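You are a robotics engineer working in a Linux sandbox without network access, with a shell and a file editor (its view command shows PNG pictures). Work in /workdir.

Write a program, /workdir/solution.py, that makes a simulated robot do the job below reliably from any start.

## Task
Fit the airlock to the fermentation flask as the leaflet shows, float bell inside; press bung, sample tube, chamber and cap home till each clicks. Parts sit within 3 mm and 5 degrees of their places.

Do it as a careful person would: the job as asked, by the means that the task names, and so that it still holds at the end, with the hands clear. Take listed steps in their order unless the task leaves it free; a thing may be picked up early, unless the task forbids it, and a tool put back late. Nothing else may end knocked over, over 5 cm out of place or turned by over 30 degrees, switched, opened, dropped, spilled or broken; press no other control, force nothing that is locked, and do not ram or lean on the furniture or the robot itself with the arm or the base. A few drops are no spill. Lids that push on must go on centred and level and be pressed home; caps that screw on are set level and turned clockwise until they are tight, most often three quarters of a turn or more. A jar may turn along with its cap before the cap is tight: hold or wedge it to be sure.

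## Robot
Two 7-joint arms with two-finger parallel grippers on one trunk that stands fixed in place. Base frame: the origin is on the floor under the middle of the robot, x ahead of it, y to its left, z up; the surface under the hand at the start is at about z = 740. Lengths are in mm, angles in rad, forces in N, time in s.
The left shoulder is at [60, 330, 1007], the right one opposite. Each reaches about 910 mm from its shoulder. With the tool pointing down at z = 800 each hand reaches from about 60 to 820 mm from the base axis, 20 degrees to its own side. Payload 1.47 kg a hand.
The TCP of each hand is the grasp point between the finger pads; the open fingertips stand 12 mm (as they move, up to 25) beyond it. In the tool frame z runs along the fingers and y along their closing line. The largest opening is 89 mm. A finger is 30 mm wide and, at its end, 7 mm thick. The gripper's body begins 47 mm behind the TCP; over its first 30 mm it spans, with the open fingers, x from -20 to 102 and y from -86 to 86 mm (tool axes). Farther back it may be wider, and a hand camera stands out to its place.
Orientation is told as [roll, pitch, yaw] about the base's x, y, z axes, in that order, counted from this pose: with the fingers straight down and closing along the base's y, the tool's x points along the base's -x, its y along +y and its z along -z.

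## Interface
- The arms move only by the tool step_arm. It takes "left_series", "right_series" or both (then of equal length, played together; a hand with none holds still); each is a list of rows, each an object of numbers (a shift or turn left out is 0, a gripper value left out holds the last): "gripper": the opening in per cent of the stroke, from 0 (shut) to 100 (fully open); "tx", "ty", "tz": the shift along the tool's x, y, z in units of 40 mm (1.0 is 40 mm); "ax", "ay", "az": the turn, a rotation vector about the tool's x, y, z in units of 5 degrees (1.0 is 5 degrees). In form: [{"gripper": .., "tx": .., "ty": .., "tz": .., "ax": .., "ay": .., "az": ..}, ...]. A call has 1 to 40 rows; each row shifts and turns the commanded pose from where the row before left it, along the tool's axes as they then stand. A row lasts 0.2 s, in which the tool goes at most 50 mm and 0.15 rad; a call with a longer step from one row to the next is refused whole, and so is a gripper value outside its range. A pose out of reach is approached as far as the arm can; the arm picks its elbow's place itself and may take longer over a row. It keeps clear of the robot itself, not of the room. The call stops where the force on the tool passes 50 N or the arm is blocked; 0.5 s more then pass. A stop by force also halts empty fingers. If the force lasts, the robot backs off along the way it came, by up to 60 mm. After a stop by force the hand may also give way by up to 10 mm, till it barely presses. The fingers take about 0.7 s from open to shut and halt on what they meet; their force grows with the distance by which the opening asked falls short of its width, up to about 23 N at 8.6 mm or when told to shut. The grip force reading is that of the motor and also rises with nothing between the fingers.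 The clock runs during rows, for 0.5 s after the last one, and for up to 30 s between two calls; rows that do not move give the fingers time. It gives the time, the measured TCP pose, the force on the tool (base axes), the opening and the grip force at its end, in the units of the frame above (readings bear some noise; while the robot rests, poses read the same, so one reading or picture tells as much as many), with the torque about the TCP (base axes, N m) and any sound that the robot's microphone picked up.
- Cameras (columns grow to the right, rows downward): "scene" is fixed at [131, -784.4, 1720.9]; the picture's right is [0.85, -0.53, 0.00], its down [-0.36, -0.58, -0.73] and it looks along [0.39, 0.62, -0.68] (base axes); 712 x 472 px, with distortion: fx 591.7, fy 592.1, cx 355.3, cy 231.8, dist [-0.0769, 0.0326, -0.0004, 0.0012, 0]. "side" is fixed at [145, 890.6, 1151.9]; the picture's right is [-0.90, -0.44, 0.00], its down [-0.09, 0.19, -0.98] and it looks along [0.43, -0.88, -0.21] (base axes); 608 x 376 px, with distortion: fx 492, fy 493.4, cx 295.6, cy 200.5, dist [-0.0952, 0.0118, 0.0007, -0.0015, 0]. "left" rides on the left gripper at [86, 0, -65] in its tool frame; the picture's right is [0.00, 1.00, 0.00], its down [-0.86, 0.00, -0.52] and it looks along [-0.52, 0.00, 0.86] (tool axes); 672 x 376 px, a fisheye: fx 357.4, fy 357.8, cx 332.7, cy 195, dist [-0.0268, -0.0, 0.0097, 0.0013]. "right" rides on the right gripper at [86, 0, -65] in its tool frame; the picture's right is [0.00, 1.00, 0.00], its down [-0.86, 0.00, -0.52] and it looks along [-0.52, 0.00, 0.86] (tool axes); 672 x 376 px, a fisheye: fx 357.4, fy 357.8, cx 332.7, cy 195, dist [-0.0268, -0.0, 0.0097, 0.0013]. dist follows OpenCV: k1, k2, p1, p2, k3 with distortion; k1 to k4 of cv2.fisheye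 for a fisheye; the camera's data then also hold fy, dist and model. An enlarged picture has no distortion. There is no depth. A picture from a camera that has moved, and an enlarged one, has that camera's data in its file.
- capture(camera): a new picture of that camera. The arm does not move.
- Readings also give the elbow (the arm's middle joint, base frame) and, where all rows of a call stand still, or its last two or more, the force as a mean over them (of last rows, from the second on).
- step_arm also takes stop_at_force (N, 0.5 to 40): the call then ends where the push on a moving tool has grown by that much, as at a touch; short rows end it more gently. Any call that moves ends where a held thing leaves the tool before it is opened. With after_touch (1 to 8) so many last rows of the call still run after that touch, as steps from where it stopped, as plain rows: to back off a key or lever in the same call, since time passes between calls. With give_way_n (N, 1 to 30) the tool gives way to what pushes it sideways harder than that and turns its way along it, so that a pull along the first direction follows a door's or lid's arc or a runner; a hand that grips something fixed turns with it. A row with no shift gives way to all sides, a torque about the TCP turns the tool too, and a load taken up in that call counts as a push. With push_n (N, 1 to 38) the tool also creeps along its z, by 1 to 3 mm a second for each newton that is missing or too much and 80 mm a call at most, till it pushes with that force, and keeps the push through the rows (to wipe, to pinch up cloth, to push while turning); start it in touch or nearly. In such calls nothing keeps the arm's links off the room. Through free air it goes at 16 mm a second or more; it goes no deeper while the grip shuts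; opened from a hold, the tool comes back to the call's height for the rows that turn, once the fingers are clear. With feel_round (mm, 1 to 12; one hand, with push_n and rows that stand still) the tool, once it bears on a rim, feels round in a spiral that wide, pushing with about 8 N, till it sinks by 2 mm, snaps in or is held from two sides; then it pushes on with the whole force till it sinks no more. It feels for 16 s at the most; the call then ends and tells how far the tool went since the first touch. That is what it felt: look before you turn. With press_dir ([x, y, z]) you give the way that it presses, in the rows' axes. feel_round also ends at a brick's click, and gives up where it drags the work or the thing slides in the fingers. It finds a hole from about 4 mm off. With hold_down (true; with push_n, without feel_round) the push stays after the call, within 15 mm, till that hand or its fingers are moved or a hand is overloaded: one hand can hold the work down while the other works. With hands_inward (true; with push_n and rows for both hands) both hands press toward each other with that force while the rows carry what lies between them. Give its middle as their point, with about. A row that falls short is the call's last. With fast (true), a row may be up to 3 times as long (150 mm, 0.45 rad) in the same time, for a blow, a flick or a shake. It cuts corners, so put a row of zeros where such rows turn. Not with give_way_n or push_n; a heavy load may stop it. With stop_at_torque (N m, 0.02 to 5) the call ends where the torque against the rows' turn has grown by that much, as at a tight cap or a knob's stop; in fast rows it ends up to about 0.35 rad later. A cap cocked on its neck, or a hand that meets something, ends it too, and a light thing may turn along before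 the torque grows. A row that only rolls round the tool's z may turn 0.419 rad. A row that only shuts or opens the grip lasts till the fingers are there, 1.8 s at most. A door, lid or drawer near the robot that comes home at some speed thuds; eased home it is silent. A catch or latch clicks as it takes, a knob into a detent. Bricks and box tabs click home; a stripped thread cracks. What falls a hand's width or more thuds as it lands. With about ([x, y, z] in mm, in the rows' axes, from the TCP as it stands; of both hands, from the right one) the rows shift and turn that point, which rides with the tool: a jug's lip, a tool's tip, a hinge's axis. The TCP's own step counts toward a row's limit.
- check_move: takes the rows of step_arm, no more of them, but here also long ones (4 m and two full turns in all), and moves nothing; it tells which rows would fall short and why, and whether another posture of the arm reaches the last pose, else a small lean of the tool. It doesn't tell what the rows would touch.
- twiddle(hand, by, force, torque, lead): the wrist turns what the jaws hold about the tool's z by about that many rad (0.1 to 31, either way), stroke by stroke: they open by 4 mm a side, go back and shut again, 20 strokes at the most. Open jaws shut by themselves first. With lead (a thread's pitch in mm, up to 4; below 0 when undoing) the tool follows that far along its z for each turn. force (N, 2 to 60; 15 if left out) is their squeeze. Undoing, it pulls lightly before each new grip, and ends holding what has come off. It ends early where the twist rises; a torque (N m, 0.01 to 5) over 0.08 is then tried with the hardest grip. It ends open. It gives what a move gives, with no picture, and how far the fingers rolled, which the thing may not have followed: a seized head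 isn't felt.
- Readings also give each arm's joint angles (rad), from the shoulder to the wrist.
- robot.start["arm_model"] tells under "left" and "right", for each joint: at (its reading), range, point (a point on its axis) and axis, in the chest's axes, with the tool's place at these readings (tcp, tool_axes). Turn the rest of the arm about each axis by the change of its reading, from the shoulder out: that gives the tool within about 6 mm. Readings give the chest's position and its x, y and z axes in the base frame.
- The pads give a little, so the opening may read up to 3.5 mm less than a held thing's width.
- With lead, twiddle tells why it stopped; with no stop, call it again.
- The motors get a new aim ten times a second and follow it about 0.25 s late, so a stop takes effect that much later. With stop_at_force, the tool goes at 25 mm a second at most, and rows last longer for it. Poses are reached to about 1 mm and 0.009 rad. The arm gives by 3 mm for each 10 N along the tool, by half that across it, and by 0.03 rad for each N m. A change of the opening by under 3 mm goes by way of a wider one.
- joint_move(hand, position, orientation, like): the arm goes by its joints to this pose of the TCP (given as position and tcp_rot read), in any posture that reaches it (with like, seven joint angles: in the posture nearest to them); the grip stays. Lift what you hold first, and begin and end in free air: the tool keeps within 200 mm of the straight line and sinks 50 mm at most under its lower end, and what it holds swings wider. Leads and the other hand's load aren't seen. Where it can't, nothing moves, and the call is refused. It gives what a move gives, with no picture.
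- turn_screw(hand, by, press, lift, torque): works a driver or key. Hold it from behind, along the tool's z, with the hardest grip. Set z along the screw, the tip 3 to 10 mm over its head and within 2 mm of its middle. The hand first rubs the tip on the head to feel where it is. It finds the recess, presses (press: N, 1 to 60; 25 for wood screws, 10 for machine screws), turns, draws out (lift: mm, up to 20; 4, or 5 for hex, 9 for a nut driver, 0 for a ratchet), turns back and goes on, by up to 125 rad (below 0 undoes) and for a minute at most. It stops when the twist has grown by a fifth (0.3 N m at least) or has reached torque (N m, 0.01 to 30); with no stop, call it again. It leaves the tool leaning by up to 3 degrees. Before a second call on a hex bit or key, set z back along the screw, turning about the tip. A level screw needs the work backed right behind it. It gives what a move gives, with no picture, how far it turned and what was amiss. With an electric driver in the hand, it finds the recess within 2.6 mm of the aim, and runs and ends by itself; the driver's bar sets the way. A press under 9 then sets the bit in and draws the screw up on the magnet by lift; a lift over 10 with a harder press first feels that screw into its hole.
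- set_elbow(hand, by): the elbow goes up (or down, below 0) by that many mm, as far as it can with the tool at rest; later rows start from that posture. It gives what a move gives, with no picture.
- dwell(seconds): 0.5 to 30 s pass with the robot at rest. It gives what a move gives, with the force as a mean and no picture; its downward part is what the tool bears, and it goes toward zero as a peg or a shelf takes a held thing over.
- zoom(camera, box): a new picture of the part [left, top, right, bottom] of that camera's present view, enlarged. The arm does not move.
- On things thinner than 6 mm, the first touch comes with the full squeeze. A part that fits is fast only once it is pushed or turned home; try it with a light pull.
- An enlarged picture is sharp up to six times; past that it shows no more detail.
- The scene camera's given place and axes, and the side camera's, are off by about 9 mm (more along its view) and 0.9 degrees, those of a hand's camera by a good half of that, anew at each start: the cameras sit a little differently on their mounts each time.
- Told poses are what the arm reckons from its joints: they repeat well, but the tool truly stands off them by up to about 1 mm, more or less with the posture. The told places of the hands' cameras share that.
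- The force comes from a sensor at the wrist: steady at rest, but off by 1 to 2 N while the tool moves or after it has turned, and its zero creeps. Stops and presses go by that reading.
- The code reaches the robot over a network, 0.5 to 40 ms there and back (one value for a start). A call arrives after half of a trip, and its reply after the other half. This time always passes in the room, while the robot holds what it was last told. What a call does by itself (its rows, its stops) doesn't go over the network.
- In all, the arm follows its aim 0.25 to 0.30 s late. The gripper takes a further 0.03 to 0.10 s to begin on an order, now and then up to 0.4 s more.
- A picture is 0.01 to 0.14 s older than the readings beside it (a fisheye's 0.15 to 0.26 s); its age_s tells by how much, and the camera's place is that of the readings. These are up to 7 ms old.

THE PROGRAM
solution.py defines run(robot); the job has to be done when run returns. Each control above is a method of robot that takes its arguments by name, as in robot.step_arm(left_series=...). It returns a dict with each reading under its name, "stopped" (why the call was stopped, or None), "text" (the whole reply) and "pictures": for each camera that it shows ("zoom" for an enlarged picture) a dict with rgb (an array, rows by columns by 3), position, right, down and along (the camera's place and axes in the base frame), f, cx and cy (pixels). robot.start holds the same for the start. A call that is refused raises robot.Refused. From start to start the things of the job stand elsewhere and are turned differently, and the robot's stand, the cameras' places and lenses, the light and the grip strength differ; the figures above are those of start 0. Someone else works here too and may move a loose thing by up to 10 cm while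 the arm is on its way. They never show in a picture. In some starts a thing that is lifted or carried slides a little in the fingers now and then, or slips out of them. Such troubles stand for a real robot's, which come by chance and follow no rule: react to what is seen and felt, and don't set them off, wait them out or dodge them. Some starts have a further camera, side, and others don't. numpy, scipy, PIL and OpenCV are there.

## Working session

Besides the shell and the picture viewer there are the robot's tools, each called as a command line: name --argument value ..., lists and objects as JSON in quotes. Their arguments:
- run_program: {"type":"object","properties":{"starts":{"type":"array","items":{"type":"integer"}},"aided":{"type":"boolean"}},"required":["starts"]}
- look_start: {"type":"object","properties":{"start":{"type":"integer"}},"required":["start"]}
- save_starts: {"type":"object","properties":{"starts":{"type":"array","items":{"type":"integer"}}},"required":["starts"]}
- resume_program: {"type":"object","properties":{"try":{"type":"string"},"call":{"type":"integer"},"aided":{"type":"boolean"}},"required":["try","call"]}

Start 0 reads:
time_s: 0.0
left_position: [403.9, 535.2, 1083.1]
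left_tcp_rot: [0.0, 0.0, 0.0]
left_wrist_force: [0.0, 0.0, 0.0]
left_torque: [0.0, 0.0, 0.0]
left_opening: 88.8
left_gripper_force: 0.1
left_joint angles: [-0.735, -0.269, 0.169, 1.983, 0.044, 1.424, 2.562]
left_elbow: [45.1, 305.2, 1303.1]
right_position: [392.9, -245.1, 1118.0]
right_tcp_rot: [0.0, 0.0, -0.001]
right_wrist_force: [0.0, 0.0, 0.0]
right_torque: [0.0, 0.0, 0.0]
right_opening: 88.8
right_gripper_force: 0.0
right_joint angles: [1.346, -0.675, -0.716, 2.005, -0.426, 1.67, -2.436]
right_elbow: [59.9, -486.1, 1261.0]
chest position: [-0.1, 0.1, 1007.2]
chest axes: [[1.0, 0.0, 0.0], [0.0, 1.0, 0.0], [0.0, 0.0, 1.0]]
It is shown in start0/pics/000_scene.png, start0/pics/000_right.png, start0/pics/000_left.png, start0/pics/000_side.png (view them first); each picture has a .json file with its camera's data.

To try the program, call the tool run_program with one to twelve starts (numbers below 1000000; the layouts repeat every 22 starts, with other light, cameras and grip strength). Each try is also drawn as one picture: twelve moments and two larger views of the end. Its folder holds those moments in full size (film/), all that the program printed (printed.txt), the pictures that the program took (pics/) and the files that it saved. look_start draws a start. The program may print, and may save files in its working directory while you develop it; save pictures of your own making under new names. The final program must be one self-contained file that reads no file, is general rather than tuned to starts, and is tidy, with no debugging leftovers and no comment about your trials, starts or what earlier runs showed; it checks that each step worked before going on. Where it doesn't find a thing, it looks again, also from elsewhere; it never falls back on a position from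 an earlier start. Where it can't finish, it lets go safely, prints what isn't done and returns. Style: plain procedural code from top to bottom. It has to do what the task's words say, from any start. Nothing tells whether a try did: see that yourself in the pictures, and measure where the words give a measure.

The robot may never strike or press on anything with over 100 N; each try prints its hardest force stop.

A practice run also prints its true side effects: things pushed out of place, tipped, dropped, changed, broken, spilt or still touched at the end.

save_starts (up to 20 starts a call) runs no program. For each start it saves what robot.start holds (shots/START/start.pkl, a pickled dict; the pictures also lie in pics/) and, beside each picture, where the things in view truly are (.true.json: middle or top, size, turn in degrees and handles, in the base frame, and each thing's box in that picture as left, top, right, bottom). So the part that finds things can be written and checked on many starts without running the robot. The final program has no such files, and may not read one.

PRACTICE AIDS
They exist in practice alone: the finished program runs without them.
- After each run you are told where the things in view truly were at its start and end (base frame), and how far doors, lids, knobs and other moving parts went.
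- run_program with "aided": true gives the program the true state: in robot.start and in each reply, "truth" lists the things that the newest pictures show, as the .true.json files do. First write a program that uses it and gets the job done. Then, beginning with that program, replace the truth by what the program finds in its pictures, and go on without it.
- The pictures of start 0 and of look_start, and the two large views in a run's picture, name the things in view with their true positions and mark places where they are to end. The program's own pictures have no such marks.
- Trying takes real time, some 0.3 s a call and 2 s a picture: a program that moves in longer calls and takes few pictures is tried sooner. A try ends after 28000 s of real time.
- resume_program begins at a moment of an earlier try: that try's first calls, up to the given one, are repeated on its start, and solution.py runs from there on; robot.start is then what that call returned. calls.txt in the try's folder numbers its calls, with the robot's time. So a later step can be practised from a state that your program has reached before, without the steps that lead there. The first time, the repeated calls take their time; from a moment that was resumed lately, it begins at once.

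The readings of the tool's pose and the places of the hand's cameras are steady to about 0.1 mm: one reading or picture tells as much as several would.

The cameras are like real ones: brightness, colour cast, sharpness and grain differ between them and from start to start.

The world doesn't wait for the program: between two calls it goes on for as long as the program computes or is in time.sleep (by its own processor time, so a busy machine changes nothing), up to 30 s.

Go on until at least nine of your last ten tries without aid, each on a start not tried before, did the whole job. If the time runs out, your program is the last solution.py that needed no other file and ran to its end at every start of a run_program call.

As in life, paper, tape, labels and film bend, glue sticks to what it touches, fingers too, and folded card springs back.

```bash
cd /workdir; ls -laR . | head -50; cat start0/pics/*.json; nproc; python3 -V
```

```text
.:
total 16
drwxr-xr-x  4 agent agent 4096 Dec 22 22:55 .
drwxr-xr-x 22 root  root  4096 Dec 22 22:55 ..
drwxr-xr-x  2 agent agent 4096 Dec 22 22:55 pics
drwxr-xr-x  3 agent agent 4096 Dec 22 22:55 start0

./pics:
total 8
drwxr-xr-x 2 agent agent 4096 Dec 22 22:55 .
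drwxr-xr-x 4 agent agent 4096 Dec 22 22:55 ..

./start0:
total 12
drwxr-xr-x 3 agent agent 4096 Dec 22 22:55 .
drwxr-xr-x 4 agent agent 4096 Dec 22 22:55 ..
drwxr-xr-x 2 agent agent 4096 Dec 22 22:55 pics

./start0/pics:
total 1524
drwxr-xr-x 2 agent agent   4096 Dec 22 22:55 .
drwxr-xr-x 3 agent agent   4096 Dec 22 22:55 ..
-rw-r--r-- 1 agent agent    267 Jan  1  1970 000_left.json
-rw-r--r-- 1 agent agent 378714 Jan  1  1970 000_left.png
-rw-r--r-- 1 agent agent    270 Jan  1  1970 000_right.json
-rw-r--r-- 1 agent agent 344561 Jan  1  1970 000_right.png
-rw-r--r-- 1 agent agent    275 Jan  1  1970 000_scene.json
-rw-r--r-- 1 agent agent 444839 Jan  1  1970 000_scene.png
-rw-r--r-- 1 agent agent    275 Jan  1  1970 000_side.json
-rw-r--r-- 1 agent agent 357632 Jan  1  1970 000_side.png
{"position": [317.8, 535.0, 1147.4], "right": [0.0011, 1.0, 0.0016], "down": [0.8555, -0.0018, 0.5177], "along": [0.5177, 0.0008, -0.8555], "f": 357.4, "cx": 332.7, "cy": 195.0, "fy": 357.8, "dist": [-0.0268, -0.0, 0.0097, 0.0013], "model": "fisheye", "age_s": 0.207}{"position": [306.5, -243.9, 1183.0], "right": [0.0013, 1.0, -0.0003], "down": [0.8551, -0.0009, 0.5185], "along": [0.5185, -0.0009, -0.8551], "f": 357.4, "cx": 332.7, "cy": 195.0, "fy": 357.8, "dist": [-0.0268, -0.0, 0.0097, 0.0013], "model": "fisheye", "age_s": 0.191}{"position": [131.0, -784.4, 1720.9], "right": [0.846, -0.5331, 0.0], "down": [-0.3644, -0.5783, -0.7299], "along": [0.3891, 0.6175, -0.6835], "f": 591.7, "cx": 355.3, "cy": 231.8, "fy": 592.1, "dist": [-0.0769, 0.0326, -0.0004, 0.0012, 0], "model": "radial", "age_s": 0.096}{"position": [145.0, 890.6, 1151.9], "right": [-0.8972, -0.4416, 0.0], "down": [-0.092, 0.1868, -0.9781], "along": [0.4319, -0.8775, -0.2082], "f": 492.0, "cx": 295.6, "cy": 200.5, "fy": 493.4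, "dist": [-0.0952, 0.0118, 0.0007, -0.0015, 0], "model": "radial", "age_s": 0.036}2
Python 3.13.15
```

View /workdir/start0/pics/000_scene.png

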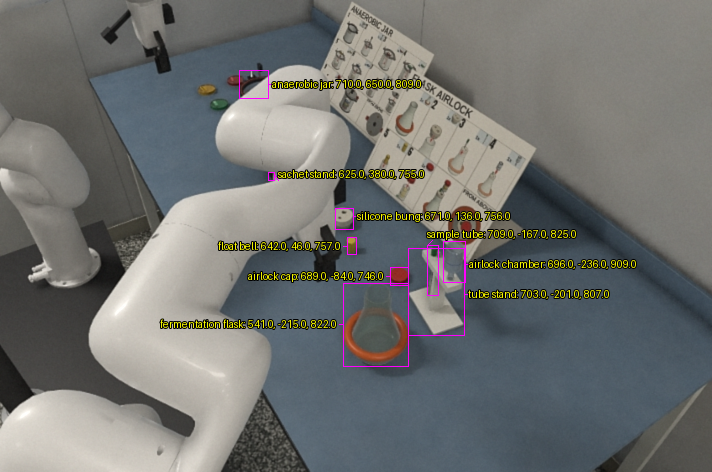

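View /workdir/start0/pics/000_right.png

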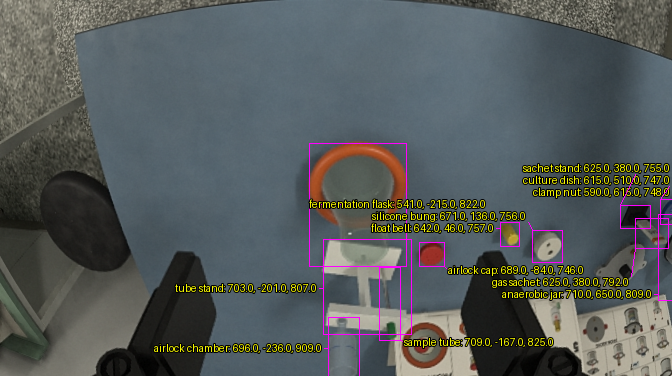

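View /workdir/start0/pics/000_left.png

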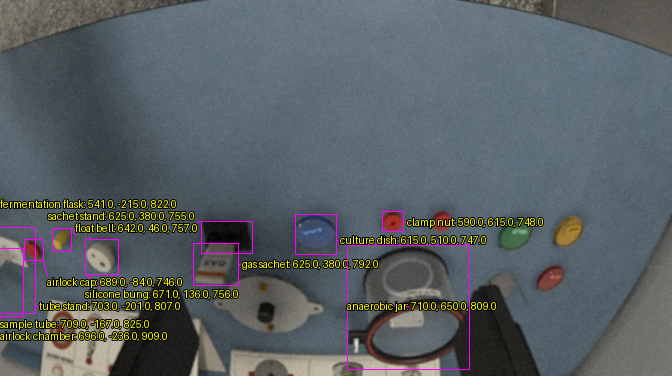

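View /workdir/start0/pics/000_side.png

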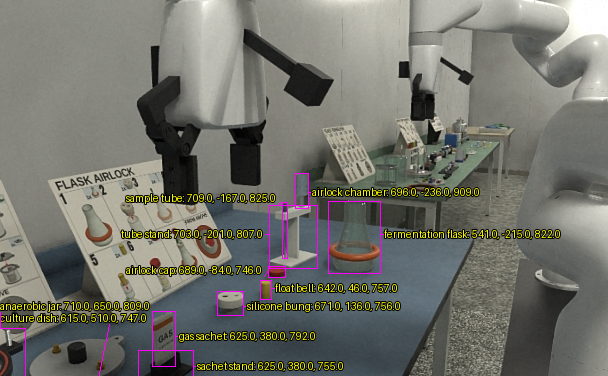

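save_starts --starts '[0,1,2,3,4,5,6,7,8,9,10,11,12,13,14,15,16,17,18,19]'

```text
shots/0: start.pkl, pics/000_scene.true.json, pics/000_right.true.json, pics/000_left.true.json, pics/000_side.true.json
shots/1: start.pkl, pics/000_scene.true.json, pics/000_right.true.json, pics/000_left.true.json, pics/000_side.true.json
shots/2: start.pkl, pics/000_scene.true.json, pics/000_right.true.json, pics/000_left.true.json, pics/000_side.true.json
shots/3: start.pkl, pics/000_scene.true.json, pics/000_right.true.json, pics/000_left.true.json, pics/000_side.true.json
shots/4: start.pkl, pics/000_scene.true.json, pics/000_right.true.json, pics/000_left.true.json, pics/000_side.true.json
shots/5: start.pkl, pics/000_scene.true.json, pics/000_right.true.json, pics/000_left.true.json, pics/000_side.true.json
shots/6: start.pkl, pics/000_scene.true.json, pics/000_right.true.json, pics/000_left.true.json, pics/000_side.true.json
shots/7: start.pkl, pics/000_scene.true.json, pics/000_right.true.json, pics/000_left.true.json, pics/000_side.true.json
shots/8: start.pkl, pics/000_scene.true.json, pics/000_right.true.json, pics/000_left.true.json, pics/000_side.true.json
shots/9: start.pkl, pics/000_scene.true.json, pics/000_right.true.json, pics/000_left.true.json, pics/000_side.true.json
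shots/10: start.pkl, pics/000_scene.true.json, pics/000_right.true.json, pics/000_left.true.json, pics/000_side.true.json
shots/11: start.pkl, pics/000_scene.true.json, pics/000_right.true.json, pics/000_left.true.json, pics/000_side.true.json
shots/12: start.pkl, pics/000_scene.true.json, pics/000_right.true.json, pics/000_left.true.json, pics/000_side.true.json
shots/13: start.pkl, pics/000_scene.true.json, pics/000_right.true.json, pics/000_left.true.json, pics/000_side.true.json
shots/14: start.pkl, pics/000_scene.true.json, pics/000_right.true.json, pics/000_left.true.json, pics/000_side.true.json
shots/15: start.pkl, pics/000_scene.true.json, pics/000_right.true.json, pics/000_left.true.json, pics/000_side.true.json
shots/16: start.pkl, pics/000_scene.true.json, pics/000_right.true.json, pics/000_left.true.json, pics/000_side.true.json
shots/17: start.pkl, pics/000_scene.true.json, pics/000_right.true.json, pics/000_left.true.json, pics/000_side.true.json
shots/18: start.pkl, pics/000_scene.true.json, pics/000_right.true.json, pics/000_left.true.json, pics/000_side.true.json
shots/19: start.pkl, pics/000_scene.true.json, pics/000_right.true.json, pics/000_left.true.json, pics/000_side.true.json
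```

```bash
cd /workdir; ls -R shots | head -40; cat shots/0/pics/*scene.true.json; python3 -c "
import pickle
s=pickle.load(open('shots/0/start.pkl','rb'))
for k,v in s.items():
    if k!='pictures': print(k,':',v)
for k,v in s['pictures'].items(): print(k,{a:(b if a!='rgb' else b.shape) for a,b in v.items()})
"
```

```text
shots:
0
1
10
11
12
13
14
15
16
17
18
19
2
3
4
5
6
7
8
9

shots/0:
pics
start.pkl

shots/0/pics:
000_left.json
000_left.png
000_left.true.json
000_right.json
000_right.png
000_right.true.json
000_scene.json
000_scene.png
000_scene.true.json
000_side.json
000_side.png
000_side.true.json

{"time_s": 0.0, "things": [{"name": "fermentation flask", "centre": [541.0, -215.0, 822.0], "size": [129.0, 129.0, 165.0], "yaw": 152.0, "tilt": 0, "foot_top_z": [740.0, 905.0], "box": [343, 283, 408, 366]}, {"name": "float bell", "centre": [642.0, 46.0, 757.0], "size": [21.0, 21.0, 35.0], "yaw": 11.0, "tilt": 0, "foot_top_z": [740.0, 775.0], "box": [347, 237, 356, 254]}, {"name": "silicone bung", "centre": [671.0, 136.0, 756.0], "size": [52.0, 52.0, 32.0], "yaw": 34.0, "tilt": 0, "foot_top_z": [740.0, 772.0], "box": [335, 208, 353, 229]}, {"name": "sample tube", "centre": [709.0, -167.0, 825.0], "size": [12.0, 12.0, 144.0], "yaw": -100.0, "tilt": 0, "foot_top_z": [753.0, 897.0], "box": [427, 245, 438, 295]}, {"name": "airlock chamber", "centre": [696.0, -236.0, 909.0], "size": [35.0, 35.0, 104.0], "yaw": -100.0, "tilt": 0, "foot_top_z": [857.0, 961.0], "box": [443, 241, 465, 282]}, {"name": "airlock cap", "centre": [689.0, -84.0, 746.0], "size": [42.0, 42.0, 13.0], "yaw": -94.0, "tilt": 0, "foot_top_z": [740.0, 753.0], "box": [390, 267, 408, 285]}, {"name": "clamp nut", "centre": [590.0, 615.0, 748.0], "size": [26.0, 26.0, 17.0], "yaw": 0.0, "tilt": 0, "foot_top_z":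 [740.0, 757.0]}, {"name": "gas sachet", "centre": [625.0, 380.0, 792.0], "size": [40.0, 8.0, 95.0], "yaw": -90.0, "tilt": 0, "foot_top_z": [745.0, 840.0]}, {"name": "culture dish", "centre": [615.0, 510.0, 747.0], "size": [57.0, 57.0, 15.0], "yaw": -75.0, "tilt": 0, "foot_top_z": [740.0, 755.0]}, {"name": "sachet stand", "centre": [625.0, 380.0, 755.0], "size": [70.0, 50.0, 30.0], "yaw": -90.0, "tilt": 0, "foot_top_z": [740.0, 770.0], "box": [268, 172, 274, 180]}, {"name": "tube stand", "centre": [703.0, -201.0, 807.0], "size": [120.0, 70.0, 135.0], "yaw": -100.0, "tilt": 0, "foot_top_z": [740.0, 875.0], "box": [408, 248, 464, 335]}, {"name": "anaerobic jar", "centre": [710.0, 650.0, 809.0], "size": [188.0, 144.0, 138.0], "yaw": -90.0, "tilt": 0, "foot_top_z": [740.0, 878.0], "box": [239, 70, 268, 98]}]}stopped : None
text : time_s: 0.0
left_position: [403.9, 535.2, 1083.1]
left_tcp_rot: [0.0, 0.0, 0.0]
left_wrist_force: [0.0, 0.0, 0.0]
left_torque: [0.0, 0.0, 0.0]
left_opening: 88.8
left_gripper_force: 0.1
left_joint angles: [-0.735, -0.269, 0.169, 1.983, 0.044, 1.424, 2.562]
left_elbow: [45.1, 305.2, 1303.1]
right_position: [392.9, -245.1, 1118.0]
right_tcp_rot: [0.0, 0.0, -0.001]
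right_wrist_force: [0.0, 0.0, 0.0]
right_torque: [0.0, 0.0, 0.0]
right_opening: 88.8
right_gripper_force: 0.0
right_joint angles: [1.346, -0.675, -0.716, 2.005, -0.426, 1.67, -2.436]
right_elbow: [59.9, -486.1, 1261.0]
chest position: [-0.1, 0.1, 1007.2]
chest axes: [[1.0, 0.0, 0.0], [0.0, 1.0, 0.0], [0.0, 0.0, 1.0]]
time_s : 0.0
left_position : [403.9, 535.2, 1083.1]
left_tcp_rot : [0.0, 0.0, 0.0]
left_wrist_force : [0.0, 0.0, 0.0]
left_torque : [0.0, 0.0, 0.0]
left_opening : 88.8
left_gripper_force : 0.1
left_joint angles : [-0.735, -0.269, 0.169, 1.983, 0.044, 1.424, 2.562]
left_elbow : [45.1, 305.2, 1303.1]
right_position : [392.9, -245.1, 1118.0]
right_tcp_rot : [0.0, 0.0, -0.001]
right_wrist_force : [0.0, 0.0, 0.0]
right_torque : [0.0, 0.0, 0.0]
right_opening : 88.8
right_gripper_force : 0.0
right_joint angles : [1.346, -0.675, -0.716, 2.005, -0.426, 1.67, -2.436]
right_elbow : [59.9, -486.1, 1261.0]
chest position : [-0.1, 0.1, 1007.2]
chest axes : [[1.0, 0.0, 0.0], [0.0, 1.0, 0.0], [0.0, 0.0, 1.0]]
arm_model : {'left': {'at': [-0.73531, -0.26808, 0.16912, 1.982, 0.04433, 1.42384, 2.56249], 'range': [[-3.05433, 3.05433], [-2.02458, 2.05949], [-3.05433, 3.05433], [-0.05236, 3.15905], [-3.05433, 3.05433], [-1.65806, 3.10669], [-3.05433, 3.05433]], 'point': [[60.0, 330.0, 0.0], [60.0, 330.0, 0.0], [2.5, 278.0, 282.5], [45.4, 304.9, 296.2], [340.5, 493.4, 322.7], [340.5, 493.4, 322.7], [404.1, 535.0, 225.8]], 'axis': [[0.0, 0.0, -1.0], [-0.6708, 0.7417, 0.0], [0.1964, 0.1776, -0.9643], [-0.5408, 0.84, 0.0446], [-0.8282, -0.541, 0.1462], [-0.5467, 0.8373, 0.0008], [0.0002, -0.0008, 1.0]], 'slides': [False, False, False, False, False, False, False], 'tcp': [404.0, 535.2, 76.0], 'tool_axes': [[-1.0, 0.0007, 0.0002], [0.0007, 1.0, 0.0008], [-0.0002, 0.0008, -1.0]]}, 'right':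 {'at': [1.34565, -0.67457, -0.71576, 2.00538, -0.42551, 1.66958, -2.43613], 'range': [[-3.05433, 3.05433], [-2.02458, 2.05949], [-3.05433, 3.05433], [-0.05236, 3.15905], [-3.05433, 3.05433], [-1.65806, 3.10669], [-3.05433, 3.05433]], 'point': [[60.0, -330.0, 0.0], [60.0, -330.0, 0.0], [19.2, -508.4, 228.8], [59.6, -485.9, 253.6], [334.7, -294.0, 357.7], [334.7, -294.0, 357.7], [392.7, -244.8, 260.7]], 'axis': [[0.0, 0.0, 1.0], [-0.9748, 0.2232, 0.0], [-0.1394, -0.6088, 0.781], [-0.6212, 0.668, 0.4098], [0.7582, 0.6445, 0.0987], [-0.6476, 0.762, -0.0011], [0.0008, -0.0007, -1.0]], 'slides': [False, False, False, False, False, False, False], 'tcp': [392.8, -245.0, 110.9], 'tool_axes': [[-1.0, 0.001, -0.0008], [0.001, 1.0, -0.0007], [0.0008, -0.0007, -1.0]]}}
scene {'position': array([ 131. , -784.4, 1720.9]), 'right': array([ 0.846 , -0.5331,  0.    ]), 'down': array([-0.3644, -0.5783, -0.7299]), 'along': array([ 0.3891,  0.6175, -0.6835]), 'f': 591.7, 'cx': 355.3, 'cy': 231.8, 'fy': 592.1, 'dist': array([-0.0769,  0.0326, -0.0004,  0.0012,  0.    ]), 'model': 'radial', 'age_s': 0.096, 'rgb': (472, 712, 3)}
right {'position': array([ 306.5, -243.9, 1183. ]), 'right': array([ 1.3e-03,  1.0e+00, -3.0e-04]), 'down': array([ 0.8551, -0.0009,  0.5185]), 'along': array([ 0.5185, -0.0009, -0.8551]), 'f': 357.4, 'cx': 332.7, 'cy': 195.0, 'fy': 357.8, 'dist': array([-0.0268, -0.    ,  0.0097,  0.0013]), 'model': 'fisheye', 'age_s': 0.191, 'rgb': (376, 672, 3)}
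left {'position': array([ 317.8,  535. , 1147.4]), 'right': array([0.0011, 1.    , 0.0016]), 'down': array([ 0.8555, -0.0018,  0.5177]), 'along': array([ 5.177e-01,  8.000e-04, -8.555e-01]), 'f': 357.4, 'cx': 332.7, 'cy': 195.0, 'fy': 357.8, 'dist': array([-0.0268, -0.    ,  0.0097,  0.0013]), 'model': 'fisheye', 'age_s': 0.207, 'rgb': (376, 672, 3)}
side {'position': array([ 145. ,  890.6, 1151.9]), 'right': array([-0.8972, -0.4416,  0.    ]), 'down': array([-0.092 ,  0.1868, -0.9781]), 'along': array([ 0.4319, -0.8775, -0.2082]), 'f': 492.0, 'cx': 295.6, 'cy': 200.5, 'fy': 493.4, 'dist': array([-0.0952,  0.0118,  0.0007, -0.0015,  0.    ]), 'model': 'radial', 'age_s': 0.036, 'rgb': (376, 608, 3)}
```

save_starts --starts '[20,21,22,23,24,25,26,27,28,29,30,31,32,33,34,35,36,37,38,39]'

```text
shots/20: start.pkl, pics/000_scene.true.json, pics/000_right.true.json, pics/000_left.true.json, pics/000_side.true.json
shots/21: start.pkl, pics/000_scene.true.json, pics/000_right.true.json, pics/000_left.true.json, pics/000_side.true.json
shots/22: start.pkl, pics/000_scene.true.json, pics/000_right.true.json, pics/000_left.true.json, pics/000_side.true.json
shots/23: start.pkl, pics/000_scene.true.json, pics/000_right.true.json, pics/000_left.true.json, pics/000_side.true.json
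shots/24: start.pkl, pics/000_scene.true.json, pics/000_right.true.json, pics/000_left.true.json, pics/000_side.true.json
shots/25: start.pkl, pics/000_scene.true.json, pics/000_right.true.json, pics/000_left.true.json, pics/000_side.true.json
shots/26: start.pkl, pics/000_scene.true.json, pics/000_right.true.json, pics/000_left.true.json, pics/000_side.true.json
shots/27: start.pkl, pics/000_scene.true.json, pics/000_right.true.json, pics/000_left.true.json, pics/000_side.true.json
shots/28: start.pkl, pics/000_scene.true.json, pics/000_right.true.json, pics/000_left.true.json, pics/000_side.true.json
shots/29: start.pkl, pics/000_scene.true.json, pics/000_right.true.json, pics/000_left.true.json, pics/000_side.true.json
shots/30: start.pkl, pics/000_scene.true.json, pics/000_right.true.json, pics/000_left.true.json, pics/000_side.true.json
shots/31: start.pkl, pics/000_scene.true.json, pics/000_right.true.json, pics/000_left.true.json, pics/000_side.true.json
shots/32: start.pkl, pics/000_scene.true.json, pics/000_right.true.json, pics/000_left.true.json, pics/000_side.true.json
shots/33: start.pkl, pics/000_scene.true.json, pics/000_right.true.json, pics/000_left.true.json, pics/000_side.true.json
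shots/34: start.pkl, pics/000_scene.true.json, pics/000_right.true.json, pics/000_left.true.json, pics/000_side.true.json
shots/35: start.pkl, pics/000_scene.true.json, pics/000_right.true.json, pics/000_left.true.json, pics/000_side.true.json
shots/36: start.pkl, pics/000_scene.true.json, pics/000_right.true.json, pics/000_left.true.json, pics/000_side.true.json
shots/37: start.pkl, pics/000_scene.true.json, pics/000_right.true.json, pics/000_left.true.json, pics/000_side.true.json
shots/38: start.pkl, pics/000_scene.true.json, pics/000_right.true.json, pics/000_left.true.json, pics/000_side.true.json
shots/39: start.pkl, pics/000_scene.true.json, pics/000_right.true.json, pics/000_left.true.json, pics/000_side.true.json
```

```bash
cd /workdir; mkdir -p dev; cat > dev/summ.py <<'E'
import pickle,json,glob,sys
for i in range(40):
    try: s=pickle.load(open(f'shots/{i}/start.pkl','rb'))
    except: continue
    th={}
    for f in glob.glob(f'shots/{i}/pics/*.true.json'):
        for t in json.load(open(f))['things']: th[t['name']]=t
    print(i,list(s['pictures']),s['left_position'],s['right_position'],s['chest position'], s['pictures']['scene']['position'])
    print('    ',' | '.join(f"{n.split()[-1]} {[int(x) for x in th[n]['centre']]} {int(th[n]['yaw'])}" for n in ['fermentation flask','float bell','silicone bung','sample tube','airlock chamber','airlock cap','tube stand'] if n in th))
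    print('    ',[ (n,[int(x) for x in t['centre']]) for n,t in th.items() if n not in ['fermentation flask','float bell','silicone bung','sample tube','airlock chamber','airlock cap','tube stand']][:3], [th[n]['size'] for n in ['fermentation flask','silicone bung','sample tube','airlock chamber']])
E
python3 dev/summ.py
```

```text
0 ['scene', 'right', 'left', 'side'] [403.9, 535.2, 1083.1] [392.9, -245.1, 1118.0] [-0.1, 0.1, 1007.2] [ 131.  -784.4 1720.9]
     flask [541, -215, 822] 152 | bell [642, 46, 757] 11 | bung [671, 136, 756] 34 | tube [709, -167, 825] -100 | chamber [696, -236, 909] -100 | cap [689, -84, 746] -94 | stand [703, -201, 807] -100
     [('clamp nut', [590, 615, 748]), ('gas sachet', [625, 380, 792]), ('culture dish', [615, 510, 747])] [[129.0, 129.0, 165.0], [52.0, 52.0, 32.0], [12.0, 12.0, 144.0], [35.0, 35.0, 104.0]]
1 ['scene', 'right', 'left', 'side'] [328.8, 211.8, 1126.8] [386.1, -562.3, 1149.2] [-0.1, 0.0, 1007.0] [ 443.3  583.6 1720.2]
     flask [712, 152, 822] 119 | bell [777, 324, 757] 44 | bung [528, 127, 756] 102 | tube [603, -24, 825] -83 | chamber [611, -93, 909] -83 | cap [814, -198, 746] -171
     [] [[129.0, 129.0, 165.0], [52.0, 52.0, 32.0], [12.0, 12.0, 144.0], [35.0, 35.0, 104.0]]
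2 ['scene', 'right', 'left', 'side'] [391.3, 14.6, 1132.4] [357.5, -293.6, 1103.6] [-0.2, 0.1, 1006.8] [ 360.3 -742.3 1459.7]
     flask [417, -159, 822] 13 | bell [637, 217, 757] 180 | bung [700, -38, 756] 82 | tube [582, -200, 825] -52 | chamber [625, -255, 909] -52 | cap [730, -128, 746] 139 | stand [603, -227, 807] -52
     [] [[129.0, 129.0, 165.0], [52.0, 52.0, 32.0], [12.0, 12.0, 144.0], [35.0, 35.0, 104.0]]
3 ['scene', 'right', 'left', 'side'] [471.9, 466.9, 1097.2] [391.8, -12.6, 1145.9] [-0.0, -0.0, 1007.0] [ 369.8 -420.3 1628.5]
     flask [633, 258, 822] -100 | bell [793, 273, 757] 158 | bung [464, 312, 756] 131 | tube [626, -52, 825] -85 | chamber [631, -122, 909] -85 | cap [792, 127, 746] -62 | stand [629, -87, 807] -85
     [('gas sachet', [625, 580, 792]), ('sachet stand', [625, 580, 755]), ('culture dish', [615, 710, 747])] [[129.0, 129.0, 165.0], [52.0, 52.0, 32.0], [12.0, 12.0, 144.0], [35.0, 35.0, 104.0]]
4 ['scene', 'right', 'left', 'side'] [321.8, 223.2, 1177.2] [460.3, -50.6, 1108.6] [0.0, 0.0, 1007.1] [ 169.7  602.7 1516.5]
     flask [674, 365, 822] -115 | bell [476, 219, 757] 88 | bung [623, 145, 756] -155 | tube [619, -48, 825] -84 | chamber [627, -117, 909] -84 | cap [737, -35, 746] 1 | stand [623, -82, 807] -84
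     [] [[129.0, 129.0, 165.0], [52.0, 52.0, 32.0], [12.0, 12.0, 144.0], [35.0, 35.0, 104.0]]
5 ['scene', 'right', 'left', 'side'] [356.2, 163.5, 1161.0] [347.9, -608.5, 1118.7] [0.0, -0.1, 1007.1] [ 146.8  723.2 1870.4]
     flask [624, 16, 822] 102 | bell [610, 299, 757] -113 | bung [748, 143, 756] 21 | tube [659, -154, 825] -96 | chamber [652, -224, 909] -96 | cap [570, 219, 746] 144
     [] [[129.0, 129.0, 165.0], [52.0, 52.0, 32.0], [12.0, 12.0, 144.0], [35.0, 35.0, 104.0]]
6 ['scene', 'right', 'left', 'side'] [411.5, 212.0, 1089.3] [350.8, -174.1, 1117.3] [-0.0, -0.1, 1007.1] [ 345.6  710.7 1454.6]
     flask [701, 40, 822] -63 | bell [533, 25, 757] -91 | bung [416, 216, 756] -133 | tube [632, -211, 825] -110 | chamber [608, -277, 909] -110 | cap [464, -105, 746] -164 | stand [620, -244, 807] -110
     [('gas sachet', [525, 430, 792]), ('sachet stand', [525, 430, 755])] [[129.0, 129.0, 165.0], [52.0, 52.0, 32.0], [12.0, 12.0, 144.0], [35.0, 35.0, 104.0]]
7 ['scene', 'right', 'left', 'side'] [370.0, 126.9, 1086.2] [344.2, -186.5, 1177.4] [-0.0, -0.2, 1006.8] [ 369.   564.7 1495.4]
     flask [722, -76, 822] 93 | bell [696, 33, 757] -133 | bung [722, 220, 756] -171 | tube [666, -187, 825] -86 | chamber [671, -257, 909] -86 | cap [480, 46, 746] 179
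     [('gas sachet', [575, 380, 792])] [[129.0, 129.0, 165.0], [52.0, 52.0, 32.0], [12.0, 12.0, 144.0], [35.0, 35.0, 104.0]]
8 ['scene', 'right', 'left', 'side'] [367.8, 281.2, 1115.1] [380.8, -90.6, 1156.9] [-0.1, 0.0, 1006.9] [ 321.8  486.8 1684.4]
     flask [595, 117, 822] -86 | bell [554, 249, 757] -165 | bung [670, 340, 756] 114 | tube [626, -125, 825] -106 | chamber [606, -192, 909] -106 | cap [683, -23, 746] -96 | stand [616, -158, 807] -106
     [] [[129.0, 129.0, 165.0], [52.0, 52.0, 32.0], [12.0, 12.0, 144.0], [35.0, 35.0, 104.0]]
9 ['scene', 'right', 'left', 'side'] [376.0, 108.9, 1181.1] [330.3, -210.6, 1128.6] [-0.0, -0.0, 1007.0] [ 294.1  618.  1459.6]
     flask [705, -40, 822] 64 | bell [565, 257, 757] -127 | bung [510, -7, 756] -142 | tube [683, -214, 825] -63 | chamber [715, -276, 909] -63 | cap [716, 115, 746] 13
     [] [[129.0, 129.0, 165.0], [52.0, 52.0, 32.0], [12.0, 12.0, 144.0], [35.0, 35.0, 104.0]]
10 ['scene', 'right', 'left', 'side'] [372.2, 121.3, 1121.4] [335.9, -201.4, 1142.8] [0.0, -0.1, 1007.0] [ 393.1  640.3 1955.9]
     flask [523, -135, 822] -178 | bell [784, 12, 757] -154 | bung [584, 54, 756] -40 | tube [657, -66, 825] -83 | chamber [665, -135, 909] -83 | cap [740, -255, 746] -100
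     [] [[129.0, 129.0, 165.0], [52.0, 52.0, 32.0], [12.0, 12.0, 144.0], [35.0, 35.0, 104.0]]
11 ['scene', 'right', 'left', 'side'] [376.7, 108.1, 1112.5] [410.7, -213.1, 1095.9] [0.1, -0.0, 1007.2] [ 652.1  631.9 1489.6]
     flask [468, 97, 822] -133 | bell [590, -29, 757] -98 | bung [437, -111, 756] 54 | tube [596, -147, 825] -103 | chamber [581, -215, 909] -103 | cap [632, 30, 746] -106 | stand [589, -181, 807] -103
     [] [[129.0, 129.0, 165.0], [52.0, 52.0, 32.0], [12.0, 12.0, 144.0], [35.0, 35.0, 104.0]]
12 ['scene', 'right', 'left', 'side'] [322.3, 632.7, 1120.0] [376.9, -105.0, 1169.4] [0.0, 0.1, 1007.1] [ 425.9  809.7 1714.1]
     flask [612, 85, 822] -60 | bell [679, 259, 757] -46 | bung [758, 269, 756] 73 | tube [603, -94, 825] -67 | chamber [631, -158, 909] -67 | cap [775, 46, 746] -124 | stand [617, -126, 807] -67
     [] [[129.0, 129.0, 165.0], [52.0, 52.0, 32.0], [12.0, 12.0, 144.0], [35.0, 35.0, 104.0]]
13 ['scene', 'right', 'left', 'side'] [404.8, 224.6, 1181.3] [464.1, -651.8, 1105.4] [0.2, -0.1, 1007.0] [ 328.9  702.  1449.9]
     flask [642, 86, 822] -117 | bell [679, 236, 757] -173 | bung [693, 319, 756] -113 | tube [679, -219, 825] -77 | chamber [695, -287, 909] -77 | cap [504, 61, 746] 12
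     [] [[129.0, 129.0, 165.0], [52.0, 52.0, 32.0], [12.0, 12.0, 144.0], [35.0, 35.0, 104.0]]
14 ['scene', 'right', 'left', 'side'] [423.5, 401.0, 1150.8] [390.6, -25.2, 1096.9] [-0.2, 0.2, 1006.9] [ 354.1 -438.9 1397.2]
     flask [537, 370, 822] 75 | bell [653, 281, 757] 62 | bung [521, 228, 756] -109 | tube [636, 111, 825] -83 | chamber [644, 42, 909] -83 | cap [623, 210, 746] 34 | stand [640, 76, 807] -83
     [('gas sachet', [575, 580, 792])] [[129.0, 129.0, 165.0], [52.0, 52.0, 32.0], [12.0, 12.0, 144.0], [35.0, 35.0, 104.0]]
15 ['scene', 'right', 'left', 'side'] [344.1, 186.3, 1112.1] [383.2, -566.8, 1150.6] [-0.2, -0.1, 1006.9] [ 255.9 -631.3 1710.5]
     flask [591, 117, 822] 150 | bell [666, -52, 757] 108 | bung [621, 279, 756] -100 | tube [734, -144, 825] -95 | chamber [727, -214, 909] -95 | cap [635, -185, 746] 156
     [] [[129.0, 129.0, 165.0], [52.0, 52.0, 32.0], [12.0, 12.0, 144.0], [35.0, 35.0, 104.0]]
16 ['scene', 'right', 'left', 'side'] [384.0, 77.1, 1145.7] [381.4, -260.8, 1113.5] [-0.0, -0.1, 1007.0] [ 347.4  658.5 1440.5]
     flask [649, -105, 822] 7 | bell [538, 87, 757] 158 | bung [448, 169, 756] 69 | tube [581, -244, 825] -103 | chamber [565, -312, 909] -103 | cap [529, -1, 746] -136 | stand [573, -278, 807] -103
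     [] [[129.0, 129.0, 165.0], [52.0, 52.0, 32.0], [12.0, 12.0, 144.0], [35.0, 35.0, 104.0]]
17 ['scene', 'right', 'left', 'side'] [349.0, 178.4, 1158.9] [376.9, -106.3, 1153.8] [0.0, -0.3, 1007.0] [ 178.9 -560.7 1535.8]
     flask [718, 212, 822] 176 | bell [574, 5, 757] 97 | bung [478, 88, 756] 81 | tube [601, -156, 825] -75 | chamber [620, -223, 909] -75 | cap [404, 38, 746] -163 | stand [611, -190, 807] -75
     [] [[129.0, 129.0, 165.0], [52.0, 52.0, 32.0], [12.0, 12.0, 144.0], [35.0, 35.0, 104.0]]
18 ['scene', 'right', 'left', 'side'] [375.9, 107.8, 1149.1] [362.3, -148.5, 1159.6] [-0.0, 0.1, 1007.0] [ 324.7  467.1 1611. ]
     flask [595, -6, 822] 82 | bell [658, 185, 757] -1 | bung [552, 186, 756] 79 | tube [570, -276, 825] -97 | chamber [562, -345, 909] -97 | cap [381, -127, 746] -178 | stand [566, -311, 807] -97
     [] [[129.0, 129.0, 165.0], [52.0, 52.0, 32.0], [12.0, 12.0, 144.0], [35.0, 35.0, 104.0]]
19 ['scene', 'right', 'left', 'side'] [374.4, 113.9, 1160.1] [346.9, -182.0, 1136.7] [0.1, 0.1, 1006.9] [ 291.4  638.5 1428.9]
     flask [566, -95, 822] 160 | bell [432, -114, 757] -89 | bung [749, 134, 756] -49 | tube [719, -201, 825] -101 | chamber [706, -270, 909] -101 | cap [432, -236, 746] -76
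     [] [[129.0, 129.0, 165.0], [52.0, 52.0, 32.0], [12.0, 12.0, 144.0], [35.0, 35.0, 104.0]]
20 ['scene', 'right', 'left', 'side'] [369.3, 132.1, 1091.8] [357.4, -598.3, 1164.2] [-0.0, 0.0, 1007.1] [ 338.7  524.7 1636.1]
     flask [653, 1, 822] -130 | bell [521, -25, 757] -164 | bung [706, 258, 756] 143 | tube [717, -155, 825] -115 | chamber [687, -218, 909] -115 | cap [356, 34, 746] 121
     [] [[129.0, 129.0, 165.0], [52.0, 52.0, 32.0], [12.0, 12.0, 144.0], [35.0, 35.0, 104.0]]
21 ['scene', 'right', 'left', 'side'] [410.4, 215.7, 1129.8] [351.6, -604.3, 1166.8] [0.1, -0.0, 1006.9] [ 322.4 -711.1 1724.4]
     flask [698, 54, 822] -91 | bell [593, -65, 757] 179 | bung [616, 166, 756] 170 | tube [584, -216, 825] -89 | chamber [585, -286, 909] -89 | cap [465, -54, 746] -52
     [('gas sachet', [625, 380, 792])] [[129.0, 129.0, 165.0], [52.0, 52.0, 32.0], [12.0, 12.0, 144.0], [35.0, 35.0, 104.0]]
22 ['scene', 'right', 'left', 'side'] [381.3, 87.5, 1172.3] [392.5, -244.7, 1112.1] [-0.1, -0.1, 1007.1] [ 194.2 -844.  1787.2]
     flask [541, -215, 822] 152 | bell [642, 46, 757] 11 | bung [671, 136, 756] 34 | tube [709, -167, 825] -100 | chamber [696, -236, 909] -100 | cap [689, -84, 746] -94 | stand [703, -201, 807] -100
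     [] [[129.0, 129.0, 165.0], [52.0, 52.0, 32.0], [12.0, 12.0, 144.0], [35.0, 35.0, 104.0]]
23 ['scene', 'right', 'left', 'side'] [379.6, 265.0, 1106.3] [386.1, -562.6, 1132.8] [0.0, -0.2, 1006.9] [ 406.1  892.2 1904.3]
     flask [712, 152, 822] 119 | bell [777, 324, 757] 44 | bung [528, 127, 756] 102 | tube [603, -24, 825] -83 | chamber [611, -93, 909] -83 | cap [814, -198, 746] -171
     [] [[129.0, 129.0, 165.0], [52.0, 52.0, 32.0], [12.0, 12.0, 144.0], [35.0, 35.0, 104.0]]
24 ['scene', 'right', 'left', 'side'] [386.3, 63.1, 1098.7] [348.3, -304.9, 1125.6] [0.1, 0.0, 1006.9] [ 371.6 -532.  1683.2]
     flask [417, -159, 822] 13 | bell [637, 217, 757] 180 | bung [700, -38, 756] 82 | tube [582, -200, 825] -52 | chamber [625, -255, 909] -52 | cap [730, -128, 746] 139 | stand [603, -227, 807] -52
     [] [[129.0, 129.0, 165.0], [52.0, 52.0, 32.0], [12.0, 12.0, 144.0], [35.0, 35.0, 104.0]]
25 ['scene', 'right', 'left', 'side'] [337.8, 315.7, 1118.6] [391.5, -11.9, 1181.5] [-0.1, -0.2, 1007.0] [ 224.5  611.2 1677.5]
     flask [633, 258, 822] -100 | bell [793, 273, 757] 158 | bung [464, 312, 756] 131 | tube [626, -52, 825] -85 | chamber [631, -122, 909] -85 | cap [792, 127, 746] -62
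     [] [[129.0, 129.0, 165.0], [52.0, 52.0, 32.0], [12.0, 12.0, 144.0], [35.0, 35.0, 104.0]]
26 ['scene', 'right', 'left', 'side'] [343.7, 310.0, 1113.8] [417.9, -510.0, 1178.8] [-0.1, -0.0, 1007.0] [ 210.  -555.8 1719.7]
     flask [674, 365, 822] -115 | bell [476, 219, 757] 88 | bung [623, 145, 756] -155 | tube [619, -48, 825] -84 | chamber [627, -117, 909] -84 | cap [737, -35, 746] 1
     [] [[129.0, 129.0, 165.0], [52.0, 52.0, 32.0], [12.0, 12.0, 144.0], [35.0, 35.0, 104.0]]
27 ['scene', 'right', 'left', 'side'] [369.7, 130.2, 1130.5] [348.0, -608.6, 1121.1] [0.1, -0.1, 1007.0] [ 315.4  434.1 1708. ]
     flask [624, 16, 822] 102 | bell [610, 299, 757] -113 | bung [748, 143, 756] 21 | tube [659, -154, 825] -96 | chamber [652, -224, 909] -96 | cap [570, 219, 746] 144
     [] [[129.0, 129.0, 165.0], [52.0, 52.0, 32.0], [12.0, 12.0, 144.0], [35.0, 35.0, 104.0]]
28 ['scene', 'right', 'left', 'side'] [355.2, 165.4, 1158.8] [355.2, -600.9, 1167.3] [-0.1, -0.1, 1007.1] [  43.9 1137.8 2025.3]
     flask [701, 40, 822] -63 | bell [533, 25, 757] -91 | bung [416, 216, 756] -133 | tube [632, -211, 825] -110 | chamber [608, -277, 909] -110 | cap [464, -105, 746] -164
     [] [[129.0, 129.0, 165.0], [52.0, 52.0, 32.0], [12.0, 12.0, 144.0], [35.0, 35.0, 104.0]]
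29 ['scene', 'right', 'left', 'side'] [361.5, 150.8, 1102.9] [334.5, -621.9, 1160.3] [0.2, -0.1, 1007.2] [ 161.8  638.1 1923.1]
     flask [722, -76, 822] 93 | bell [696, 33, 757] -133 | bung [722, 220, 756] -171 | tube [666, -187, 825] -86 | chamber [671, -257, 909] -86 | cap [480, 46, 746] 179
     [('gas sachet', [575, 380, 792])] [[129.0, 129.0, 165.0], [52.0, 52.0, 32.0], [12.0, 12.0, 144.0], [35.0, 35.0, 104.0]]
30 ['scene', 'right', 'left', 'side'] [323.0, 222.6, 1176.5] [383.9, -79.1, 1159.4] [0.2, -0.1, 1007.0] [ 349.9 -449.7 1620.6]
     flask [595, 117, 822] -86 | bell [554, 249, 757] -165 | bung [670, 340, 756] 114 | tube [626, -125, 825] -106 | chamber [606, -192, 909] -106 | cap [683, -23, 746] -96 | stand [616, -158, 807] -106
     [] [[129.0, 129.0, 165.0], [52.0, 52.0, 32.0], [12.0, 12.0, 144.0], [35.0, 35.0, 104.0]]
31 ['scene', 'right', 'left', 'side'] [377.3, 105.4, 1114.5] [318.5, -228.1, 1138.0] [-0.1, 0.2, 1007.1] [ 263.8 -470.7 1614.6]
     flask [705, -40, 822] 64 | bell [565, 257, 757] -127 | bung [510, -7, 756] -142 | tube [683, -214, 825] -63 | chamber [715, -276, 909] -63 | cap [716, 115, 746] 13
     [] [[129.0, 129.0, 165.0], [52.0, 52.0, 32.0], [12.0, 12.0, 144.0], [35.0, 35.0, 104.0]]
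32 ['scene', 'right', 'left', 'side'] [381.0, 90.0, 1100.0] [339.2, -194.1, 1173.3] [0.0, 0.1, 1007.1] [ 384.4 -656.  1572.6]
     flask [523, -135, 822] -178 | bell [784, 12, 757] -154 | bung [584, 54, 756] -40 | tube [657, -66, 825] -83 | chamber [665, -135, 909] -83 | cap [740, -255, 746] -100 | stand [661, -101, 807] -83
     [] [[129.0, 129.0, 165.0], [52.0, 52.0, 32.0], [12.0, 12.0, 144.0], [35.0, 35.0, 104.0]]
33 ['scene', 'right', 'left', 'side'] [359.5, 155.0, 1135.0] [330.6, -210.4, 1166.4] [0.0, -0.1, 1007.0] [   1.8 -927.1 1578. ]
     flask [468, 97, 822] -133 | bell [590, -29, 757] -98 | bung [437, -111, 756] 54 | tube [596, -147, 825] -103 | chamber [581, -215, 909] -103 | cap [632, 30, 746] -106 | stand [589, -181, 807] -103
     [] [[129.0, 129.0, 165.0], [52.0, 52.0, 32.0], [12.0, 12.0, 144.0], [35.0, 35.0, 104.0]]
34 ['scene', 'right', 'left', 'side'] [337.4, 198.3, 1161.9] [366.0, -138.2, 1184.2] [0.0, -0.0, 1007.0] [ 620.3  682.6 1579.2]
     flask [612, 85, 822] -60 | bell [679, 259, 757] -46 | bung [758, 269, 756] 73 | tube [603, -94, 825] -67 | chamber [631, -158, 909] -67 | cap [775, 46, 746] -124
     [] [[129.0, 129.0, 165.0], [52.0, 52.0, 32.0], [12.0, 12.0, 144.0], [35.0, 35.0, 104.0]]
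35 ['scene', 'right', 'left', 'side'] [337.3, 198.2, 1182.8] [463.3, -651.8, 1149.3] [0.1, -0.1, 1006.9] [ 487.3  673.5 1577.4]
     flask [642, 86, 822] -117 | bell [679, 236, 757] -173 | bung [693, 319, 756] -113 | tube [679, -219, 825] -77 | chamber [695, -287, 909] -77 | cap [504, 61, 746] 12
     [] [[129.0, 129.0, 165.0], [52.0, 52.0, 32.0], [12.0, 12.0, 144.0], [35.0, 35.0, 104.0]]
36 ['scene', 'right', 'left', 'side'] [384.8, 395.3, 1084.3] [463.0, -13.7, 1097.0] [0.0, -0.0, 1007.1] [ 312.7 -412.1 1410.5]
     flask [537, 370, 822] 75 | bell [653, 281, 757] 62 | bung [521, 228, 756] -109 | tube [636, 111, 825] -83 | chamber [644, 42, 909] -83 | cap [623, 210, 746] 34 | stand [640, 76, 807] -83
     [('gas sachet', [575, 580, 792]), ('sachet stand', [575, 580, 755])] [[129.0, 129.0, 165.0], [52.0, 52.0, 32.0], [12.0, 12.0, 144.0], [35.0, 35.0, 104.0]]
37 ['scene', 'right', 'left', 'side'] [345.7, 184.2, 1171.4] [383.2, -566.6, 1129.0] [0.1, 0.0, 1007.1] [ 243.   519.8 1568.7]
     flask [591, 117, 822] 150 | bell [666, -52, 757] 108 | bung [621, 279, 756] -100 | tube [734, -144, 825] -95 | chamber [727, -214, 909] -95 | cap [635, -185, 746] 156
     [] [[129.0, 129.0, 165.0], [52.0, 52.0, 32.0], [12.0, 12.0, 144.0], [35.0, 35.0, 104.0]]
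38 ['scene', 'right', 'left', 'side'] [370.3, 127.5, 1146.7] [383.4, -259.8, 1101.3] [-0.0, 0.0, 1007.0] [ 689.9  574.8 1546.9]
     flask [649, -105, 822] 7 | bell [538, 87, 757] 158 | bung [448, 169, 756] 69 | tube [581, -244, 825] -103 | chamber [565, -312, 909] -103 | cap [529, -1, 746] -136 | stand [573, -278, 807] -103
     [] [[129.0, 129.0, 165.0], [52.0, 52.0, 32.0], [12.0, 12.0, 144.0], [35.0, 35.0, 104.0]]
39 ['scene', 'right', 'left', 'side'] [353.7, 168.5, 1112.4] [382.0, -567.7, 1093.5] [0.1, -0.1, 1006.9] [ 165.7  839.  1863.6]
     flask [718, 212, 822] 176 | bell [574, 5, 757] 97 | bung [478, 88, 756] 81 | tube [601, -156, 825] -75 | chamber [620, -223, 909] -75 | cap [404, 38, 746] -163
     [] [[129.0, 129.0, 165.0], [52.0, 52.0, 32.0], [12.0, 12.0, 144.0], [35.0, 35.0, 104.0]]
```

```bash
cd /workdir; cat > dev/mont.py <<'E'
import sys,cv2,numpy as np
def mont(files,out,cols=3,scale=1.0):
    ims=[cv2.imread(f) if isinstance(f,str) else f for f in files]
    ims=[cv2.resize(i,None,fx=scale,fy=scale,interpolation=cv2.INTER_AREA if scale<1 else cv2.INTER_CUBIC) for i in ims]
    h=max(i.shape[0] for i in ims); w=max(i.shape[1] for i in ims)
    rows=(len(ims)+cols-1)//cols
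    M=np.zeros((rows*h,cols*w,3),np.uint8)
    for k,i in enumerate(ims):
        M[(k//cols)*h:(k//cols)*h+i.shape[0],(k%cols)*w:(k%cols)*w+i.shape[1]]=i
    cv2.imwrite(out,M)
if __name__=='__main__':
    mont(sys.argv[4:],sys.argv[1],int(sys.argv[2]),float(sys.argv[3]))
E
python3 dev/mont.py dev/m.png 3 0.9 shots/{1,2,3,4,5,6,7,8,9}/pics/000_scene.png; python3 dev/mont.py dev/m2.png 3 0.9 shots/{1,2,3,4,5,6,7,8,9}/pics/000_right.png
```

```text
(no output)
```

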